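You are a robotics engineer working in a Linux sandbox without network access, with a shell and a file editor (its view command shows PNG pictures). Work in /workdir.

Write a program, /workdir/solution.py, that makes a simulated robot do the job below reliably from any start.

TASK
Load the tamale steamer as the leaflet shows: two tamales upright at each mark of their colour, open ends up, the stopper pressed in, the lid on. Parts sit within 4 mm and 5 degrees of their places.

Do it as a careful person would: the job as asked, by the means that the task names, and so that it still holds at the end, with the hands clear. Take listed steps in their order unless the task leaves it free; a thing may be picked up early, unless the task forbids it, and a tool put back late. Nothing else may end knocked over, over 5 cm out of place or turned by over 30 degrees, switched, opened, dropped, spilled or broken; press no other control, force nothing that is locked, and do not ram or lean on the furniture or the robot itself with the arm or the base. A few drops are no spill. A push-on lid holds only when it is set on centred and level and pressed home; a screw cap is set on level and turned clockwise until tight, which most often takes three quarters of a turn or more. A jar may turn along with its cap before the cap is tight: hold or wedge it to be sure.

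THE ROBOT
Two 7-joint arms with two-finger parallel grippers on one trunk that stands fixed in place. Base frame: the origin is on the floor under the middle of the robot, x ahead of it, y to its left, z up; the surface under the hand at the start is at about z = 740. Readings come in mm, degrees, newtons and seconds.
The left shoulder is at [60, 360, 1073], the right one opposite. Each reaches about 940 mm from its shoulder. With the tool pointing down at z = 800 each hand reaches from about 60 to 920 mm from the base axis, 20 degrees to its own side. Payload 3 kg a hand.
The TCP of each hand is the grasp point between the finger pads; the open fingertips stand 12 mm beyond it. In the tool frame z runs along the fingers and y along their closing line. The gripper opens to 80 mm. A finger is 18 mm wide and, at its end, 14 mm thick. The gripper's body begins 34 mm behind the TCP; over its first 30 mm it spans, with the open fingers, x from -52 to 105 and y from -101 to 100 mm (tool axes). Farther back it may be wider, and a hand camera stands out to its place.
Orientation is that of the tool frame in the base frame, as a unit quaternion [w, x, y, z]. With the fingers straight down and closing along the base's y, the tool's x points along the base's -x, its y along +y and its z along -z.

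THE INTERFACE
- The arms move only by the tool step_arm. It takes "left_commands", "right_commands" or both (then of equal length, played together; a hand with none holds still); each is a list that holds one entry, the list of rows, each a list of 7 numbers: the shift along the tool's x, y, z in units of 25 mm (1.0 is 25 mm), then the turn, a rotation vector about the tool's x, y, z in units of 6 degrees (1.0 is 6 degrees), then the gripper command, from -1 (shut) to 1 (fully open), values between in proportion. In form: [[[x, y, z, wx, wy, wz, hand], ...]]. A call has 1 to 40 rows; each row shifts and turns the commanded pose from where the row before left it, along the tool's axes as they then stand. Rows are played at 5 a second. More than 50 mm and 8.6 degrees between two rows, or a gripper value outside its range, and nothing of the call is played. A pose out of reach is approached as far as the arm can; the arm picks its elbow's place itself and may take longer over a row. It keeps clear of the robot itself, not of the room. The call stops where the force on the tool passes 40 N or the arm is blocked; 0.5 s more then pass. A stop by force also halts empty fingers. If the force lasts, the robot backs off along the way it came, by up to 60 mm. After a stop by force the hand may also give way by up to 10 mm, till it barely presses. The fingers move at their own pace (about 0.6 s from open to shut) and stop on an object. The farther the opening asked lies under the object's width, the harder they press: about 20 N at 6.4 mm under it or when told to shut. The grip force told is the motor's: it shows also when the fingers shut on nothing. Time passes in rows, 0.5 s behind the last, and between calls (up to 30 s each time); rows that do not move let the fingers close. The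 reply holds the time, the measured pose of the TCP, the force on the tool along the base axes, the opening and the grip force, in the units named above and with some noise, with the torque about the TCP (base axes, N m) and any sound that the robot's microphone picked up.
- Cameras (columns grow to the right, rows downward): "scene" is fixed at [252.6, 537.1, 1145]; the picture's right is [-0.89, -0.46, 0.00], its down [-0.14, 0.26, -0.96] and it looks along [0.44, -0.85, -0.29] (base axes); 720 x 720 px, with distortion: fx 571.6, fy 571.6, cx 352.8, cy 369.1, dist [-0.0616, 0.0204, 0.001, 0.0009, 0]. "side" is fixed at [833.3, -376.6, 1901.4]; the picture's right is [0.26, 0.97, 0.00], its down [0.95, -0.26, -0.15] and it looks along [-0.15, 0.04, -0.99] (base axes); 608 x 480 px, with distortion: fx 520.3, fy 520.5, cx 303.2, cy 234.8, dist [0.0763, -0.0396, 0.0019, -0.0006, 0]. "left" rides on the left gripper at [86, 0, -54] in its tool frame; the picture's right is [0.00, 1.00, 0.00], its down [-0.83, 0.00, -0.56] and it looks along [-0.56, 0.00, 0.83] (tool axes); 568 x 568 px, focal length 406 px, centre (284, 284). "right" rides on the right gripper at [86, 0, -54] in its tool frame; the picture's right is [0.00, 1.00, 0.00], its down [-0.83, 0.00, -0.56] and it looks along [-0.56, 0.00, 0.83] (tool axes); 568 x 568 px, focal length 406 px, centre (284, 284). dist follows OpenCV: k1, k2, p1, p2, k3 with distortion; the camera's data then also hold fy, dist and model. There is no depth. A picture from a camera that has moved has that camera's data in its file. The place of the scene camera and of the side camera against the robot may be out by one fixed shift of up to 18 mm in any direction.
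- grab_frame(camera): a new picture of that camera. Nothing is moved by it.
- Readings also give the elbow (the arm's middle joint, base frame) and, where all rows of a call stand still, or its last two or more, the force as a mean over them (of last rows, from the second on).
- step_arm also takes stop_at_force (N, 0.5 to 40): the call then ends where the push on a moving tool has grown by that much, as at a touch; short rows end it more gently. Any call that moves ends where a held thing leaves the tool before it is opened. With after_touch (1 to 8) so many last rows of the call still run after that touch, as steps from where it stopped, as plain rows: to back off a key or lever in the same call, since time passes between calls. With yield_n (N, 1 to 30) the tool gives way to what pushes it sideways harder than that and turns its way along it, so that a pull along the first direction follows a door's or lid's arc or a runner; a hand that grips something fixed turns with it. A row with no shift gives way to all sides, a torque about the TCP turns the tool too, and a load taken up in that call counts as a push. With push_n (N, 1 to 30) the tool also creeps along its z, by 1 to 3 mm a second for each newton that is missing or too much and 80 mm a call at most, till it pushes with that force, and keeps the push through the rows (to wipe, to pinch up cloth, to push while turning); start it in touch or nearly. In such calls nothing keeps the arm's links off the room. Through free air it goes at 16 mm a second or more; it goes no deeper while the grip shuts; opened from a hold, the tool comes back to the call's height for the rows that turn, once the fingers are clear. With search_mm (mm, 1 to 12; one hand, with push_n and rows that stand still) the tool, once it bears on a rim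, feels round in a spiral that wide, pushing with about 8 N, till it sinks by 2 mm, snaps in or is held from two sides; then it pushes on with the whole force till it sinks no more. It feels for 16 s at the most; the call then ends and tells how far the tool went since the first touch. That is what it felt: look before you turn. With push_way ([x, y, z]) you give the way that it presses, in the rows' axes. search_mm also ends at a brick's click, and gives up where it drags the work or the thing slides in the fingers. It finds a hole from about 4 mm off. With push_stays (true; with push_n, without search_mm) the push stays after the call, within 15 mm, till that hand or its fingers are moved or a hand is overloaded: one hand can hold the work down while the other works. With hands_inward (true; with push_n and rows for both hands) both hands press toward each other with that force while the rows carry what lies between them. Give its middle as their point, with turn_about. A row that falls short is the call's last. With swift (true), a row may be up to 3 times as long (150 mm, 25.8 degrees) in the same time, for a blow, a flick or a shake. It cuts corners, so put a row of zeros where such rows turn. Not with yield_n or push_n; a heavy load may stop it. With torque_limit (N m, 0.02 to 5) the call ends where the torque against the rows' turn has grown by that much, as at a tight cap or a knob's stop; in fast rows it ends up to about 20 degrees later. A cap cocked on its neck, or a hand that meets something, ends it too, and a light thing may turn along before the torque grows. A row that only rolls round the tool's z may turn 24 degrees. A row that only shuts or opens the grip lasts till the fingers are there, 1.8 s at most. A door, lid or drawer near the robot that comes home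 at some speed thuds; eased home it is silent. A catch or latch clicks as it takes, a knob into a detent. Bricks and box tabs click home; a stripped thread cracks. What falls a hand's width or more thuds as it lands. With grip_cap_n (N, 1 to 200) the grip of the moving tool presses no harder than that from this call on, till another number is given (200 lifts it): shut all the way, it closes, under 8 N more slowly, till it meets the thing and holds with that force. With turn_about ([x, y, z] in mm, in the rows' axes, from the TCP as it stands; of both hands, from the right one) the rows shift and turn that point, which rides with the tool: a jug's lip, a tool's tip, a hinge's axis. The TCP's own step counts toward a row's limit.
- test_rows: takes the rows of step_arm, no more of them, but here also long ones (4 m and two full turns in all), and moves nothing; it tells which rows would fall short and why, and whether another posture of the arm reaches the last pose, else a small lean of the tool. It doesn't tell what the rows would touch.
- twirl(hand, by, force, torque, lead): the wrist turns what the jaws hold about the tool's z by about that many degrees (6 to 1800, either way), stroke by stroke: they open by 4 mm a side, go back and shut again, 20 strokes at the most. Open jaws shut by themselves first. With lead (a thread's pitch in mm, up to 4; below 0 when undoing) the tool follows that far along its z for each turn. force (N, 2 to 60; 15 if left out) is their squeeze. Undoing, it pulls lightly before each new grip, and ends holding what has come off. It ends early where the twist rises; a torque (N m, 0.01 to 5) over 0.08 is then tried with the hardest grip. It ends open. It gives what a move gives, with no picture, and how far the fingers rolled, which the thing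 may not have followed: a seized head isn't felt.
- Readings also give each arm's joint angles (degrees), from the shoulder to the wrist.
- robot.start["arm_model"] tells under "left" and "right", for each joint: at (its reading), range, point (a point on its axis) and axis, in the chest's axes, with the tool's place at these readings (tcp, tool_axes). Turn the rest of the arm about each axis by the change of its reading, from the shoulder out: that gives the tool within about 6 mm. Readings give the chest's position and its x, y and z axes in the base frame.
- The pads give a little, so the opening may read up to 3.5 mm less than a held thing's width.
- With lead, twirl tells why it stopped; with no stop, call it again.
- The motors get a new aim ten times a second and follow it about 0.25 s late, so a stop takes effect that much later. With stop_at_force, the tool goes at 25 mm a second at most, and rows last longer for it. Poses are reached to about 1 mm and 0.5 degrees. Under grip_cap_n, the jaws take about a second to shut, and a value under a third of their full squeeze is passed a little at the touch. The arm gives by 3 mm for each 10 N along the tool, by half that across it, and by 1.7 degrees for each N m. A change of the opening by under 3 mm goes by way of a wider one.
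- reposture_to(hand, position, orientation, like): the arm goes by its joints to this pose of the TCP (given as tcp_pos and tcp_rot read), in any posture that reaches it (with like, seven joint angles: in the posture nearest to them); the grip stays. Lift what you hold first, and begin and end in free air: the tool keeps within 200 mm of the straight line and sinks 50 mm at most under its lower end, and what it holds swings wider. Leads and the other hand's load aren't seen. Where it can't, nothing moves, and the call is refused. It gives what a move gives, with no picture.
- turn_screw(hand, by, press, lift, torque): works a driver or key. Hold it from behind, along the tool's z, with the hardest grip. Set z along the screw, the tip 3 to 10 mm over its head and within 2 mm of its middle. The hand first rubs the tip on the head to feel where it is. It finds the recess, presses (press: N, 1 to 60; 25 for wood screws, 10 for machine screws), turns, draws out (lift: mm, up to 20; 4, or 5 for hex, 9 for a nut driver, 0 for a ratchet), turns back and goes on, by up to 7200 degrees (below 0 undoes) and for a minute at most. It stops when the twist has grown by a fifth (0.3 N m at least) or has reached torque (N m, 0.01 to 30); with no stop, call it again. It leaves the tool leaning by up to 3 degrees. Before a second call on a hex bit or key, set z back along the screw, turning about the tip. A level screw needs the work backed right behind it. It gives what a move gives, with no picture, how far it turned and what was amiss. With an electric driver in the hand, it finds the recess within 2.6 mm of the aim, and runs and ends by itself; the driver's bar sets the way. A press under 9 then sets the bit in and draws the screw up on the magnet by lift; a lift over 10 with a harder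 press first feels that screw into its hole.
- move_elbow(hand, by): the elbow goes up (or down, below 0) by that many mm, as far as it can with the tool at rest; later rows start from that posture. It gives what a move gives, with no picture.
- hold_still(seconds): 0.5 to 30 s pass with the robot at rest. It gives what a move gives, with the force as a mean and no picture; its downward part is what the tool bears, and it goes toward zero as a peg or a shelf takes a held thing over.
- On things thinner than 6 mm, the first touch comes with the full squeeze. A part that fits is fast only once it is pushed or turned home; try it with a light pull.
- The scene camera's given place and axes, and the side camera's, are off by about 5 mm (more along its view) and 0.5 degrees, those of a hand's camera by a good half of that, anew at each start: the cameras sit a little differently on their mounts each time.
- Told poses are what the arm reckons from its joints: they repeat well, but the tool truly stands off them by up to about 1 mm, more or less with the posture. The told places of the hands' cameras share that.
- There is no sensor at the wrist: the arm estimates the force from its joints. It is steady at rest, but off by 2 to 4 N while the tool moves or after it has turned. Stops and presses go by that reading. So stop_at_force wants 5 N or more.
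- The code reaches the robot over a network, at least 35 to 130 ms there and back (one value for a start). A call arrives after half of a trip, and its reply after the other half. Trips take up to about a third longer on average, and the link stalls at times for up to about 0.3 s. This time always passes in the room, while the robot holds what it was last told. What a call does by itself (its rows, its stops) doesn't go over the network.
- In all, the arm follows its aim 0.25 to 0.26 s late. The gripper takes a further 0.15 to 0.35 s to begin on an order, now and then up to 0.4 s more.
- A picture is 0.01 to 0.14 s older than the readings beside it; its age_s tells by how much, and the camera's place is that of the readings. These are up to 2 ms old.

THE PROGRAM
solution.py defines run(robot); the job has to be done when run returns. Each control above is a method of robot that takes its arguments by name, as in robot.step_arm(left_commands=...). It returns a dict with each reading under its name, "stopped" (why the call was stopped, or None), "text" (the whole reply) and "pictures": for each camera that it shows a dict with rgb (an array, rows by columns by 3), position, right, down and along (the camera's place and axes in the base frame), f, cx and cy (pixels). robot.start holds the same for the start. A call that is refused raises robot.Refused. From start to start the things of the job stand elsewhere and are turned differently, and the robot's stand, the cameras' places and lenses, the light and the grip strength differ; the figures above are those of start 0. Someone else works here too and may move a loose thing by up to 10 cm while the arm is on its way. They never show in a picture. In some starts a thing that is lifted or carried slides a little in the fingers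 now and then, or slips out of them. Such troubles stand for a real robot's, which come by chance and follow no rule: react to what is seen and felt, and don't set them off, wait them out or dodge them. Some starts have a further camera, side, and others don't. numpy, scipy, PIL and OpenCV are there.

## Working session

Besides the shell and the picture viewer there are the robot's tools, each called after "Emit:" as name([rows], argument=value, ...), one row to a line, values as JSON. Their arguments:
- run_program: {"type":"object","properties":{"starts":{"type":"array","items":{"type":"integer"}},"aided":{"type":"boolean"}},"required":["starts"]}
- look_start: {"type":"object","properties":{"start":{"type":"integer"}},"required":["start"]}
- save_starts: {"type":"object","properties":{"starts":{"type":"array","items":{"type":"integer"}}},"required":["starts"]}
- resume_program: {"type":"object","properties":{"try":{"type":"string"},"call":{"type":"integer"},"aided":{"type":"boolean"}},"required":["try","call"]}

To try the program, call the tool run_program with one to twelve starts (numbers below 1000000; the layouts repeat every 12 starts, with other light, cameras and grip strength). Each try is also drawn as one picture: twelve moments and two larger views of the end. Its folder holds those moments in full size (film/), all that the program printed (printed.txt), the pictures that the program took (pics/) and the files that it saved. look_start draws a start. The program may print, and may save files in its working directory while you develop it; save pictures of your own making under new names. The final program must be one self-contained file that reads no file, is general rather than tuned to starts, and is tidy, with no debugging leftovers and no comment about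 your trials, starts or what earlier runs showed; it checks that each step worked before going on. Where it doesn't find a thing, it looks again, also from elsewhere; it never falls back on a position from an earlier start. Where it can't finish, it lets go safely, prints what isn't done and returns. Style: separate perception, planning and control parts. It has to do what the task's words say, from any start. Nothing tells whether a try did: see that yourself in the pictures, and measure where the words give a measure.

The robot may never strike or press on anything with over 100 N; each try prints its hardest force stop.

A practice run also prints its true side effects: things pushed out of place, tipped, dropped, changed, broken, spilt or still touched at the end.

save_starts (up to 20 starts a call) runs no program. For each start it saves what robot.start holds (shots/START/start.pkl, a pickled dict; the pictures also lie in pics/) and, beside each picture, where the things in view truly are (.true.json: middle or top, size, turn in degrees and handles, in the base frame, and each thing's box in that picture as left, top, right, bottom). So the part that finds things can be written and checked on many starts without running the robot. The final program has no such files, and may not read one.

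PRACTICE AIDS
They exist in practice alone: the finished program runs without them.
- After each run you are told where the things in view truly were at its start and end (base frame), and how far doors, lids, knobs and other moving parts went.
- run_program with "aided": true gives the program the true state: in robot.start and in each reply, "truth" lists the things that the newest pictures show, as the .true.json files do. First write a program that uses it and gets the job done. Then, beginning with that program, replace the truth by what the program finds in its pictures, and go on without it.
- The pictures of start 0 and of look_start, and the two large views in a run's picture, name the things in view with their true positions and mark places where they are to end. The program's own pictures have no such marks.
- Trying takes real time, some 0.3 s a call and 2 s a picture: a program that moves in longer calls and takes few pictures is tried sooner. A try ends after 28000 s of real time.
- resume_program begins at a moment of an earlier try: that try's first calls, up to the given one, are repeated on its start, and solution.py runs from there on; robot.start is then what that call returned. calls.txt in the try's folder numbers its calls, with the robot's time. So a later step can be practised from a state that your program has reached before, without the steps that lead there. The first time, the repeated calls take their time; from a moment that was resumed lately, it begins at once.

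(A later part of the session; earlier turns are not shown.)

```bash
cd /workdir; cat src/50_plan.py
```

```text
# ======================================================================================
# Planning
# ======================================================================================

OTHER = {"left": "right", "right": "left"}
HOME = {"left": Pose((420, 380, 1100), DOWN), "right": Pose((420, -400, 1100), DOWN)}
# The highest that a route goes, and the y beyond which the table is someone else's.
CEILING, LEFT_BOUND = 1130, 340
SEARCH_POSES = {
    "left": [Pose((620, 290, 1050), tool_axes(-70)), Pose((600, 60, 1060), tool_axes(-10)),
             Pose((430, 200, 1100), DOWN), Pose((720, 180, 1060), tool_axes(-120))],
    "right": [Pose((515, -560, 1080), DOWN), Pose((640, -250, 1100), DOWN),
              Pose((430, -150, 1100), DOWN), Pose((420, -520, 1100), tool_axes(0, -10)),
              Pose((700, -20, 1060), tool_axes(20)), Pose((760, -440, 1060), tool_axes(40))]}
# Places on the table where a part may be set down to be gripped anew, the handiest first.
STAGING = sorted((vec(x, y, TABLE) for x in (440, 500, 560) for y in range(-300, 101, 80)),
                 key=lambda spot: apart(spot, (500, -70)))

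# Where a divider changes hands and where the right hand takes it: one that the left hand holds
# by its end, and one that it has picked up flat.
DIVIDER_END_GRIP = Pose((-78, 0, 26), tool_axes(0, 28))
END_HANDOVER = upright(vec(590, -10, 940), -50), Pose((16, 0, 37), tool_axes(180))
FLAT_HANDOVER = upright(vec(580, -20, 930), -10).turned(X * 50), Pose((-74, 0, 37), tool_axes(0))
PLATE_WIDTHS = (0.5, 3)
# Height, opening and finger gaps for a grip on a knob; depth and radius for one on a skirt.
KNOB_GRIPS = {RACK.name: (57, 46, (12, 18)), LID.name: (46, 56, (27, 35))}
SKIRT_GRIPS = {RACK.name: (6, 79), LID.name: (-2.5, 92)}
# An upturned rack or lid changes hands on edge at this place, its knob toward the right hand.
DISC_HANDOVER = Pose((520, 20, 960), tool_axes(-90, 90))

# widths: the finger gaps that show a hold; probe: how much lower the tips feel for the table;
# slack: how closely the fingers pass the thing itself.
Grasp = namedtuple("Grasp", "hand opening widths probe slack", defaults=(0, np.inf))
# One way onward for a part: a hand, its possible grasps, and the tilt at which to set the part
# down again, or READY if it can then be loaded.
Move = namedtuple("Move", "side grasps tilt")
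READY, AS_HELD = "ready", "as held"


class Thing:
    """A part on the table, in a hand or in the pot; pose is None while it isn't found."""

    def __init__(self, part):
        self.part, self.pose, self.seat = part, None, part and SEATS.get(part.name)
        self.seated = self.snapped = False
        self.troubles = self.moves = 0

    @property
    def skin(self):
        """Points on its surface, in its own frame."""
        rings = [ring(solid.round, side * solid.half[2], 24) + solid.centre
                 for solid in self.part.solids if solid.round == solid.half[0] for side in (-1, 1)]
        return np.vstack(rings or [piece.corners for piece in self.part.shape[-1:]])

    def distances(self, points, hollow=False):
        """Signed distance of each point from it."""
        local, nearest = self.pose.inverse().apply(points), np.inf
        for solid in self.part.solids:
            x, y, z = (abs(local - solid.centre) - solid.half).T
            sideways = past_corner(x + solid.round, y + solid.round) - solid.round
            if hollow and solid.bore:
                sideways = np.maximum(sideways, solid.bore - solid.round - sideways)
            nearest = np.minimum(nearest, past_corner(sideways, z))
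        return nearest


class Scene:
    """The steamer's parts in the leaflet's order, and what else stands on the table."""

    def __init__(self):
        self.parts = list(map(Thing, [STOPPER, RACK, WIDE_DIVIDER, NARROW_DIVIDER,
                                      *[GREEN_TAMALE] * 4, *[CORN_TAMALE] * 4, LID]))
        self.stopper, self.rack, self.wide, self.narrow, *self.tamales, self.lid = self.parts
        self.pot, self.holder, self.leaflet, self.tray = map(Thing, (POT, HOLDER, LEAFLET, None))
        self.things = [self.pot, self.holder, self.leaflet, self.tray, *self.parts]

    def twins(self, thing):
        return [other for other in self.parts if other.part is thing.part and other is not thing]

    def seat_of(self, thing):
        return self.pot.pose * thing.seat

    def over_pot(self, pose, margin=0.0):
        return bool(self.pot.pose and pose and apart(pose.p, self.pot.pose.p) < POT_BORE + margin)

    def distances_from_each(self, points, ignore=None, hollow=False):
        """Distance of each point from each thing; unless hollow, the pot counts as full."""
        found = [thing.distances(points, hollow) for thing in self.things
                 if thing.pose and thing is not ignore and (hollow or not thing.seated)]
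        return np.array(found + [np.full(len(points), np.inf)])

    def distances(self, points, ignore=None, hollow=False):
        return self.distances_from_each(points, ignore, hollow).min(axis=0)

    def could_be(self, thing, pose):
        """Whether a pose is on this part of the table; a divider on edge needs a support too."""
        if thing.part.kind == "divider" and pose.tilt < 55 and self.holder.pose:
            return apart(pose.p, self.holder.pose.p) < 150 or self.over_pot(pose, 80)
        return pose.p[1] < LEFT_BOUND

    def could_rest(self, thing, pose):
        """Whether at this pose a thing would touch something without sinking into it."""
        skin = pose.apply(thing.skin)
        gap = min(self.distances(skin, thing, hollow=True).min(), skin[:, 2].min() - TABLE)
        return abs(gap) < 14 and self.could_be(thing, pose)

    def distances_from_steamer(self, points):
        return np.min([t.distances(points, True) for t in self.things if t.seated or t is self.pot], axis=0)

    def tamales_beside(self, thing):
        """The tamales that stand in their places close to a thing, the nearest first."""
        gaps = {other: thing.distances(other.pose.p) for other in self.tamales if other.seated}
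        return sorted((other for other in gaps if gaps[other] < 45), key=gaps.get)

    def amiss(self, besides=None):
        """The parts that lie in or on the pot, but not in their places."""
        return [thing for thing in self.parts
                if thing is not besides and not thing.seated and self.over_pot(thing.pose, 10)]

    def next_part(self):
        """What lies amiss in the pot, from the top down; else what the leaflet asks for next."""
        waiting = [thing for thing in self.parts if not thing.seated]
        if self.amiss():
            return max(self.amiss(), key=lambda thing: (-(thing.troubles // 3), thing.pose.p[2]))
        return min((thing for thing in waiting if thing.part is waiting[0].part), default=None,
                   key=lambda thing: (thing.troubles // 4, thing.seat is None,
                                      apart(thing.pose.p, STAGING[0]) if thing.pose else np.inf))


def hand_yaw(hand):
    return wrap(bearing(hand.R[:, 1]) - 90)


class ArmModel:
    """One arm's kinematics, to tell which poses it reaches with joint travel to spare."""

    def __init__(self, start, side):
        model = start["arm_model"][side]
        chest = Pose(start["chest position"], np.transpose(start["chest axes"]))
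        self.points = chest.apply(model["point"])
        self.axes = np.array([unit(chest.R @ axis) for axis in model["axis"]])
        self.tool = chest * Pose(model["tcp"], np.transpose(model["tool_axes"]))
        self.angles = vec(*model["at"])
        self.low, self.high = np.transpose(model["range"]) + vec(5, -5)[:, None]
        self.low[2:4], self.high[2:4] = (-45, 36), (45, 158)
        self.shoulder = self.points[0]

    def forward(self, angles):
        motion, points, axes = Pose(np.zeros(3)), [], []
        turns = turn(self.axes * (angles - self.angles)[:, None])
        for point, axis, R in zip(self.points, self.axes, turns):
            points.append(motion.apply(point))
            axes.append(motion.R @ axis)
            motion = motion * Pose(point - R @ point, R)
        return motion * self.tool, np.array(points), np.array(axes)

    def yaw_in_range(self, hand):
        """The hand's yaw, counted so that it lies within the last joint's travel."""
        sense = -np.sign(self.axes[6] @ self.tool.R[:, 2])
        middle = bearing(hand.p - self.shoulder) + sense * (self.low[6] + self.high[6]) / 2
        return middle + wrap(hand_yaw(hand) - middle)

    def solve(self, hand):
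        """Elbow-up joint angles and joint positions for a hand pose, or None."""
        azimuth = bearing(hand.p - self.shoulder)
        roll = (azimuth - self.yaw_in_range(hand)) * np.sign(self.axes[6] @ self.tool.R[:, 2])
        angles = vec(azimuth * np.sign(self.axes[0, 2]), 15, 0, 120, 0, 45, roll)
        for _ in range(25):
            tool, points, axes = self.forward(angles)
            error = np.concatenate([(hand.p - tool.p) / 300, np.radians(turn_vector(hand.R @ tool.R.T))])
            if norm(error) < 0.003:
                return angles, points
            slopes = np.hstack([np.cross(axes, tool.p - points) / 300, axes])
            step = np.degrees(slopes @ np.linalg.solve(slopes.T @ slopes + 0.002 * np.eye(6), error))
            angles = np.clip(angles + step / max(1, abs(step).max() / 25), self.low, self.high)
        return None


class Planner:
    """Chooses hand poses and routes for one arm among the known things."""

    def __init__(self, model, scene, other_home):
        self.model, self.scene, self.other_home = model, scene, other_home
        self.failed = []

    def clearances(self, hand, gap, thing=None, grip=None):
        """The hand's clearance from each thing but this one; with a grip, the held thing's too."""
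        points = hand.apply(np.vstack([PALM, *on_both_fingers(FINGER, gap)]))
        above_table = points[:, 2].min() > TABLE + 1.5
        if grip:
            points = np.vstack([points, (hand * grip).apply(thing.skin)])
        return np.where(above_table, self.scene.distances_from_each(points, thing).min(1), -np.inf)

    def room(self, hand, gap, thing=None, grip=None):
        return self.clearances(hand, gap, thing, grip).min()

    def room_from_above(self, grasp, thing):
        """Clearance on the way down to a grasp of this thing; the fingers' counts threefold."""
        heights = vec(0, 15, 30, 45, 75)[:, None, None] * Z
        palm, fingers = ((grasp.hand.apply(points) + heights).reshape(-1, 3)
                         for points in (PALM, np.vstack(on_both_fingers(FINGER, grasp.opening))))
        lowest = min(palm[:, 2].min(), fingers[:, 2].min())
        if lowest < TABLE + 1.5 or self.scene.pot.distances(fingers, hollow=True).min() < 0:
            return -np.inf
        palm, fingers = (self.scene.distances(points, thing, hollow=True).min() for points in (palm, fingers))
        return min(palm, 3 * fingers, 3 * grasp.slack)

    def reaches(self, hand, thing):
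        """Whether the arm gets there with its wrist and forearm clear of all but this thing."""
        solution = self.model.solve(hand)
        if solution is None:
            return False
        elbow, wrist, last = solution[1][[3, 5, 6]]
        spine = np.vstack([np.linspace(elbow, wrist, 6), np.linspace(last, hand.apply(Z * -240), 6)])
        return (min(self.scene.distances(spine, thing).min(), spine[:, 2].min() - TABLE) > 58
                and min(apart(point, self.other_home) for point in spine) > 215)

    def usable(self, thing, hands, rooms, least, ample):
        """Indices of the usable hand poses: those with ample room in their order, then tighter ones."""
        rooms = np.minimum(rooms, ample)
        return (index for index in np.argsort(-rooms, kind="stable")
                if rooms[index] >= least and self.reaches(hands[index], thing))

    def viewpoint(self, thing, target, distance, yaws):
        """A hand pose that shows the target from nearly overhead, if it can with nothing between."""
        pitches = (12, 0, 25) if self.scene.over_pot(thing.pose) else (0, 15, 30)
        for margin, pitch, farther, yaw in product((20, -np.inf), pitches, (0, 90), yaws):
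            hand = aim_camera(target, distance + farther, tool_axes(yaw, pitch), 8)
            sight = np.linspace(target, hand.apply(CAMERA), 16)[5:]
            if (self.scene.distances(sight, thing, hollow=True).min() > margin
                    and self.room(hand, 80) > 20 and self.reaches(hand, thing)):
                return hand
        return None

    def grasp(self, thing, candidates, least=3):
        """The best of these grasps, leaving out those that have failed twice."""
        fresh = [grasp for grasp in candidates
                 if sum(alike(grasp.hand, failed, 4, 7) for failed in self.failed) < 2]
        rooms = [self.room_from_above(grasp, thing) for grasp in fresh]
        usable = self.usable(thing, [grasp.hand for grasp in fresh], rooms, least, 12)
        return next((fresh[i] for i in usable), None)

    def resting_places(self, thing, grip, tilt, yaws):
        """Hand poses that rest the held thing on free spots, its axis at the given tilt."""
        hands = []
        for spot, yaw in product(STAGING, yaws):
            R = tool_axes(yaw) if tilt is AS_HELD else attitude(grip, tilt, yaw)
            lowest = (Pose(np.zeros(3), R) * grip).apply(thing.skin)[:, 2].min()
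            hands.append(Pose(at_height(spot - R @ grip.p, TABLE + max(-lowest, 14)), R))
        rooms = [self.room(hand, 80, thing, grip) for hand in hands]
        return (hands[i] for i in self.usable(thing, hands, rooms, 15, 45))

    def line(self, start, goal):
        """Poses along a straight line, turning the way that the wrist can."""
        yaws = [self.model.yaw_in_range(hand) for hand in (start, goal)]
        first, last = (turn(Z * -yaw) @ hand.R for yaw, hand in zip(yaws, (start, goal)))
        lean = turn_vector(first.T @ last)
        count = max(norm(goal.p - start.p) / 38, np.hypot(yaws[1] - yaws[0], norm(lean)) / 7.5)
        return [Pose(start.p + (goal.p - start.p) * t,
                     turn(Z * np.interp(t, (0, 1), yaws)) @ first @ turn(lean * t))
                for t in np.linspace(0, 1, int(count) + 2)[1:]]

    def route(self, start, goal, gap, thing=None, grip=None):
        """The lowest clear way, straight or round the robot's side of the pot; else the clearest."""
        clearances = partial(self.clearances, gap=gap, thing=thing, grip=grip)
        margins = np.clip(np.minimum(clearances(start), clearances(goal)) - 2, 14, 25)
        routes = []
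        for height in (*np.arange(min(start.p[2], goal.p[2]), CEILING, 35), CEILING):
            up, over = (hand.at_height(max(hand.p[2], height)) for hand in (start, goal))
            direct = self.line(up, over)
            middle = direct[len(direct) // 2]
            front = middle + X * min(0, 500 - middle.p[0])
            for way in (direct, self.line(up, front) + self.line(front, over)):
                spare = min((clearances(hand) - margins).min() for hand in (up, *way))
                if spare >= 0:
                    return [up, *way, goal]
                routes.append((spare, [up, *way, goal]))
        return surest(routes)[1]


def aim_camera(target, distance, R, above=0.0):
    """Hand pose with the target at this distance, that many degrees above the picture's middle."""
    sight = turn(Y * (above - 34.3)) @ Z
    return Pose(target - R @ (CAMERA + sight * distance), R)


def attitude(grip, tilt, yaw):
    """Hand orientation at this yaw that brings a held thing's axis to the given tilt."""
    axis = DOWN @ grip.R[:, 2]
    forward = np.degrees(np.arctan2(axis[0], axis[2]))
    return tool_axes(yaw, min((wrap(forward - side * tilt) for side in (1, -1)), key=abs))


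def around(yaw, step=20):
    """All headings, those nearest to yaw first."""
    return [yaw + offset for offset in sorted(range(-180, 180, step), key=abs)]


def resting_yaws(side, grip, tilt):
    """Hand yaws at which to set a thing down so that the next grasp comes easily."""
    if side == "left":
        return (-60, -40, -80, -110, -20)
    if tilt == 90:
        backward = 180 * ((DOWN @ grip.R[:, 2])[0] < 0)
        return [along + backward for along in (60, 40, 80, 20, 100, 0)]
    return (155, 135, 115, 95, 60, 20)


def viewing_yaws(thing):
    """Hand yaws for two close looks at a thing, the second near that of its grasp."""
    pose = thing.pose
    if thing.part.kind == "divider" and pose.tilt < 55:
        return wrap(pose.yaw, 180) + vec(80, 35) * (1 if thing.part is WIDE_DIVIDER else -1)
    if thing.part.kind != "tamale":
        return -25, 45
    return (bearing(pose.R[:, 2]) if nearest_rest(pose) == 90 else pose.yaw) + vec(-80, 0)


def nearer_hand_first(thing):
    to_the_left = thing.pose.p[1] > 80 if thing.pose else thing.part.kind == "divider"
    return ("left", "right") if to_the_left else ("right", "left")


def nearest_rest(pose):
    """The tilt of a part that stands, lies or stands on its head, whichever it is nearest to."""
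    return 0 if pose.tilt < 35 else 90 if pose.tilt < 145 else 180


def grasps_at(point, yaws, pitches, opening, widths, probe=0):
    return [Grasp(Pose(point, tool_axes(yaw, pitch)), opening, widths, probe)
            for pitch, yaw in product(pitches, yaws)]


def square_to(pose, grasps):
    """Grasps that were laid out for an upright part, leaning as this part does."""
    lean = turn(unit(np.cross(Z, pose.R[:, 2])) * pose.tilt)
    return [grasp._replace(hand=Pose(grasp.hand.p, lean @ grasp.hand.R)) for grasp in grasps]


def end_grasps(thing, widths):
    """Grasps of a standing tamale's upper end from all sides, opened no wider than need be."""
    standing = thing.pose.turned(X * nearest_rest(thing.pose))
    for yaw, ahead, aside in product(around(0, 10), (0, 6, -6), (0, 2, -2)):
        width = np.ptp(thing.skin @ heading(yaw + 90))
        hand = standing * Pose(Z * 51, tool_axes(yaw)) * Pose((ahead, aside, 0))
        yield Grasp(hand, width + 7, widths, slack=4 - abs(aside) - abs(wrap(yaw, 90)) / 30)


def tamale_moves(thing):
    """A tamale is laid in the open, stood up by a leaning hand, then taken by its open end."""
    pose, narrow, either = thing.pose, (27, 34), (27, 46)
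    along, rest = bearing(pose.R[:, 2]), nearest_rest(pose)
    if rest == 0:
        grasps = grasps_at(pose.apply(Z * 50), (pose.yaw, pose.yaw + 180), (0,), 52, narrow)
        yield Move("right", square_to(pose, grasps), READY)
    elif rest == 180:
        yield Move("right", grasps_at(pose.apply(Z * -10), around(pose.yaw, 90), (50,), 62, either), 90)
    elif abs(pose.tilt - 90) < 4 and min(apart(pose.p, spot) for spot in STAGING) < 50:
        yield Move("right", grasps_at(pose.apply(Z * 10) + Z * 2, (along,), (-40,), 60, either), 0)
    if rest != 90:
        yield Move("right", list(end_grasps(thing, either)), rest)
    for opening, height in ((54, 7), (47, 7), (47, 16)) if 8 < pose.tilt < 172 else ():
        choices = product((0, 18, -18, 36, -36), (0, 14, -14, 28, -28, 40, -40, 48, -48))
        yield Move("right", [grasp for pitch, shift in choices for grasp in grasps_at(
            pose.apply(Z * shift) + Z * height, (along, along + 180), (pitch,), opening, either)
            if thing.distances(grasp.hand.apply(PALM)).min() > 3], rest)


def stopper_moves(thing):
    """The hand must lean to stay off the pot, and grip high for its tips to clear the filler."""
    pose, cap, plug = thing.pose, (23, 29), (17, 29)
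    if nearest_rest(pose) == 0:
        yield Move("right", grasps_at(pose.p + Z * 15.5, around(40), (35,), 46, cap), READY)
        yield Move("right", grasps_at(pose.p + Z * 11, around(40), (0, 18), 42, cap), 0)
    elif nearest_rest(pose) == 180:
        yield Move("right", grasps_at(pose.p + Z * 12, around(60), (36,), 46, plug), 96)
        yield Move("right", grasps_at(pose.p + Z * 11, around(40), (0, 18), 42, plug), 180)
    else:
        point, along = pose.apply(Z * 8) + Z * 3, bearing(pose.R[:, 2])
        yield Move("right", grasps_at(point + heading(along) * 6, (along,), (-46,), 46, cap), READY)
        yield Move("right", grasps_at(point, (along, along + 180), (0, 18, -18), 42, cap), 90)


def disc_moves(thing):
    """The right hand loads the rack or the lid by its knob; upside down it is taken by its skirt."""
    pose = thing.pose
    if pose.tilt < 90:
        height, opening, widths = KNOB_GRIPS[thing.part.name]
        top, offsets = pose * Pose(Z * height), [0]
        ways = ("right", (0,), READY), ("left", (30, 15, -30), 0), ("right", (30, -30), 0)
    else:
        depth, radius = SKIRT_GRIPS[thing.part.name]
        top, offsets = (pose * Pose(Z * depth)).turned(X * 180), [radius, -radius]
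        opening, widths = 15, (0.5, 6)
        ways = ("left", (0,), READY), ("right", (0, 30, -30), 180), ("left", (30, -30), 180)
    for side, pitches, tilt in ways:
        yaws = around(45 if side == "right" else -25)
        grasps = square_to(top, grasps_at(top.p, yaws, pitches, opening, widths))
        yield Move(side, [grasp._replace(hand=grasp.hand * Pose(Y * offset))
                          for grasp, offset in product(grasps, offsets)
                          if abs(grasp.hand.R[2, 1]) < 0.45], tilt)


def divider_moves(thing):
    """A standing divider is taken by its end, a flat one between its notch and its top edge."""
    pose = thing.pose
    if pose.tilt < 55:
        for end in sorted((pose, pose.turned(Z * 180)), key=lambda end: -end.R[0, 0]):
            yield Move("left", [Grasp(end * DIVIDER_END_GRIP, 24, PLATE_WIDTHS)], READY)
        yield Move("right", [Grasp(pose * Pose((x, 0, z), tool_axes(yaw)), 24, PLATE_WIDTHS)
                             for z, x, yaw in product((37, 48), (16, 60, -60), (0, 180))], READY)
    elif abs(pose.R[2, 1]) > 0.85:
        face = Pose(pose.apply(Z * 14.5), pose.R).turned(X * -90 * np.sign(pose.R[2, 1]))
        grasps = [Grasp(face * Pose(Z * 14, tool_axes(yaw)), 62, (47, 53), 6) for yaw in (0, 180)]
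        yield from (Move("left", grasps, READY), Move("right", grasps, AS_HELD))


MOVES = {"stopper": stopper_moves, "disc": disc_moves, "divider": divider_moves, "tamale": tamale_moves}


def choose_move(planners, thing):
    """The best move and grasp for a thing; failing any with room, one that brushes its neighbours."""
    for least, move in product((3, -9), MOVES[thing.part.kind](thing)):
        grasp = planners[move.side].grasp(thing, move.grasps, least)
        if grasp:
            return move, grasp
    return None, None


def can_be_taken(planners, thing, pose, moves):
    """Whether one of a thing's first few moves would have a grasp if it were at this pose."""
    before, thing.pose = thing.pose, pose
    free = any(planners[move.side].grasp(thing, move.grasps[:3])
               for move in islice(MOVES[thing.part.kind](thing), moves))
    thing.pose = before
    return free


def choose_resting_places(planners, side, thing, grip, tilt):
    """Hand poses for setting a thing down, first those from which its best move can follow."""
    def places(tilt):
        return planners[side].resting_places(thing, grip, tilt, resting_yaws(side, grip, tilt))

    ways = [180 * (grip.R[2, 2] > 0)] if thing.part.kind == "disc" else [tilt, 90, AS_HELD]
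    yield from (hand for hand in places(ways[0]) if can_be_taken(planners, thing, hand * grip, 1))
    for way in ways:
        yield from places(way)


def pressing_grasps(thing, way):
    """Poses from which shut fingertips feel for the top of a thing, to draw it this way."""
    column = thing.pose.p + way * 76 * (thing.part.kind == "disc") + np.outer(np.arange(80, -40, -1), Z)
    top = column[np.argmax(thing.distances(column) < 0.5)]
    yaws = [bearing(-way) + swing for swing in (0, -15, 15, -35, 35, -90, 90)]
    return grasps_at(top + Z * 28, yaws, (30, 38, 15, 0, 48), 0, None, probe=24)


def choose_drag(planners, scene, thing):
    """The hand, its pose and the shortest shift that frees a thing; else a shift into the open."""
    start, skin = thing.pose, thing.pose.apply(thing.skin)
    least = min(8, scene.distances(skin, thing).min() - 1)
    ways = [heading(yaw) for yaw in around(bearing(STAGING[0] - start.p), 10)]
    shifts = [way * length for length, way in product((18, 35, 60, 100), ways)
              if all(scene.distances(skin + way * length * t, thing).min() >= least for t in (0.2, 0.5, 1))]
    freeing = (shift for shift in shifts if can_be_taken(planners, thing, start + shift * 0.6, 3))
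    for shift in chain(freeing, sorted(shifts, key=lambda shift: -shift @ ways[0])):
        for side, planner in planners.items():
            stroke = np.linspace(-14 * Z, shift + unit(shift) * 25 - 14 * Z, 4)
            grasp = planner.grasp(thing, [
                grasp for grasp in pressing_grasps(thing, unit(shift))
                if all(planner.room(grasp.hand + step, 0, thing) > 2 for step in stroke)])
            if grasp:
                return side, grasp, shift
    return None, None, None


def seating_pose(seat, grip, yaw):
    """Hand pose at about this yaw that holds a gripped part upright with its origin at the seat."""
    return upright(seat, yaw - hand_yaw(grip.inverse())) * grip.inverse()


def tamale_seats(diagonals):
    """The two places at each of these marks, in the pot's frame."""
    return [upright(np.zeros(3), diagonal) * Pose(TAMALE_SEAT * vec(1, side, 1))
            for diagonal in diagonals for side in (1, -1)]


def with_finger_room(seat):
    """A tamale's place, shifted slightly away from its neighbour's."""
    return seat * Pose(Y * 1.3 * np.sign(seat.p @ seat.R[:, 1]))
```

```bash
cd /workdir; cat tmp/t17.py; echo ------; cat tmp/t16.py; echo -----; cat tmp/t6.py; echo ----; cat tmp/ed.py; echo ----; cat tmp/x_pot.py
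```

```text
from t6 import *
import re,lib
from multiprocessing import Pool
cases=[]
for f in sorted(glob.glob('../runs/03[45]_*/printed.txt')):
    run=f.split('/')[2]; fresh=0
    for l in open(f):
        if 'slipped' in l: fresh=2*('tamale' in l)
        m=re.match(r'\s+\[(\d+) \d+\] askew 200',l)
        if m and fresh: cases.append((run,int(m[1]))); fresh-=1
def one(c):
    run,n=c; E=[e for e in shots(run) if e['n']<=n][-3:]
    W=[V(e) for e in E]; sc=scene_of(E[-1]); me=max((t for t in sc.tamales if t.pose and not t.seated),key=lambda t:t.pose.p[2]); part=me.part
    for v in W: v.hide_behind(sc.distances_from_steamer); v.colours['flat']=v.colours[part.colour]
    T=[t for e in E for t in e['truth'] if t['name']==part.name and all(norm(t['centre']-o.pose.p)>12 for o in sc.twins(me) if o.pose)]
    if not T: return
    T=T[0]; d=partial(sc.distances,ignore=me,hollow=True); out=[]
    for F in ([refine(part,W,g,spread=ANY_POSE) for g in guess_any_pose(part,W,me.pose.p,200,d)],list(find_in_pot(part,W,sc.pot.pose,d)),
              [refine(part,W,g,spread=ANY_POSE) for g in guess_any_pose(part._replace(colour='flat'),W,sc.pot.pose.p,80,d)]):
        s,p=surest(f for f in F if sc.could_rest(me,f[1])); out.append('%.2f %s'%(s,'ok ' if p and norm(p.p-T['centre'])<7 and abs(p.tilt-T['tilt'])<8 else 'BAD'))
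    print(run,n,part.colour,T['centre'],T['tilt'],*out,flush=True)
with Pool(2) as p: p.map(one,cases,1)
------
from t6 import *
st=pickle.load(open('../shots/0/start.pkl','rb'))
e=[e for e in shots('034_start66') if e['n']==762][0]; sc=scene_of(e)
P={k:Planner(ArmModel(st,k),sc,HOME[OTHER[k]].p) for k in OTHER}
for t in sc.tamales:
    if t.seated: t.pose=sc.pot.pose*with_finger_room(t.seat)
t=sc.parts[7]; t.seated=False; sg=np.sign(t.seat.p@t.seat.R[:,1]); t0=time.time()
for dy in (-10,-6,-3,0,4,8):
    row=[]
    for dx in (-10,-4,0,4,10):
        t.pose=sc.seat_of(t)*Pose((dx,dy*sg,0)); mv,g=choose_move(P,t)
        row.append('%4.0f/%4.1f'%(wrap(hand_yaw(g.hand)-t.pose.yaw,180),P['right'].room_from_above(g,t)) if g else '   --    ')
    print(dy,*row)
print(time.time()-t0)
for dy in (-12,-10,-6,-3):
    row=[]
    for dx in (-2,0,2,4,10):
        t.pose=sc.seat_of(t)*Pose((dx,dy*sg,0)); o=sc.tamales_beside(t)[0]; mv,g=choose_move(P,o)
        row.append('%4.0f/%4.1f'%(wrap(hand_yaw(g.hand)-o.pose.yaw,180),P['right'].room_from_above(g,o)) if g else '   --    ')
    print(dy,*row)
-----
from lib import *
import time
NM={'stopper':STOPPER,'rack':RACK,'lid':LID,'wide':WIDE_DIVIDER,'narrow':NARROW_DIVIDER,'banana':GREEN_TAMALE,'corn husk':CORN_TAMALE}
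def scene_of(e):
    sc=Scene(); sc.tray.part=Part('tray','fixture','blue',[],[Solid(*s) for s in e['tray'] or []])
    for t,(p,s,t.seated,t.troubles) in zip(sc.things,e['full']): t.pose,t.seat=p and Pose(*p),s and Pose(*s)
    return sc
if __name__=='__main__':
  ims=[]
  for run in sys.argv[1].split(','):
    vs=views(run,'dataset')
    for i in range(0,len(vs),3):
        W=vs[i:i+3]; x=W[0].e['target']; part=next(p for k,p in NM.items() if k in x['name']); sc=scene_of(W[0].e)
        if part is STOPPER: continue
        t0=time.time(); me=min((t for t in sc.parts if t.pose and t.part is part),key=lambda t:norm(t.pose.p-x['centre']))
        for t in sc.tamales:
            if t.pose and t is not me and np.allclose(t.pose.R,np.eye(3)): y=min((y for v in W for y in v.e['truth']),key=lambda y:norm(y['centre']-t.pose.p)); t.pose=lying(y['centre'],y['yaw']+90) if y['tilt']>45 else upright(y['centre'],y['yaw'])
        for v in W: v.hide_behind(lambda P:np.min([t.distances(P,True) for t in sc.things if t is sc.pot or t.seated],0))
        t1=time.time(); G=guess_any_pose(part,W,vec(*x['centre'])+vec(50,-40,0),170,lambda P:sc.distances(P,me,True)); t2=time.time()
        twins=[t for t in sc.parts if t.pose and norm(t.pose.p-x['centre'])>2]
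        R=[refine(part,W,g,spread=ANY_POSE) for g in G]; s,p=surest(R)
        print(x['name'][:8],x['centre'],x['yaw'],x['tilt'],'-> %.2f'%s,(p.p-x['centre']).round(1),round(p.yaw),round(p.tilt),'| %.1f %.1f %.1f s'%(t1-t0,t2-t1,time.time()-t2),[round(s,2) for s,_ in R])
        ims.append(draw(W[1],[(part.shape,p)],sc=.55))
  mont(ims,4)
----
import glob
def sub(old,new,count=1):
    hits=[f for f in sorted(glob.glob('/workdir/src/*.py')) if old in open(f).read()]
    assert len(hits)==1,(hits,old[:70])
    s=open(hits[0]).read(); assert count==0 or s.count(old)==count,(s.count(old),old[:70]); open(hits[0],'w').write(s.replace(old,new))
def redef(name,new,indent=''):
    import re
    pat=re.compile(r'^'+indent+r'def '+name+r'\(.*?(?=^\n+(?:'+('    |' if indent else '')+r')\S|^\n*\Z)',re.S|re.M)
    hits=[f for f in sorted(glob.glob('/workdir/src/[0-8]*.py')) if pat.search(open(f).read())]
    assert len(hits)==1,(hits,name)
    s=open(hits[0]).read(); assert len(pat.findall(s))==1,name
    open(hits[0],'w').write(pat.sub(lambda m:new.strip('\n')+'\n' if new.strip() else '',s))
----
LIMIT = 3600
def DROP(arm, t):
    _rng = _S.setdefault('rng', np.random.default_rng(5 + int(_S['job'].scene.lid.pose.p[0]) if _S['job'].scene.lid.pose else 5))
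    if t.part.kind != 'tamale' or t.troubles or nearest_rest(t.pose) or _S['job'].scene.over_pot(t.pose) or _rng.uniform() > .8: return None
    seat = _S['job'].scene.seat_of(t).p; d = _rng.uniform(2, 50) if _rng.uniform() < .7 else _rng.uniform(50, 120)
    return lambda p, s: apart(p, seat) < d and p[2] > 900
```

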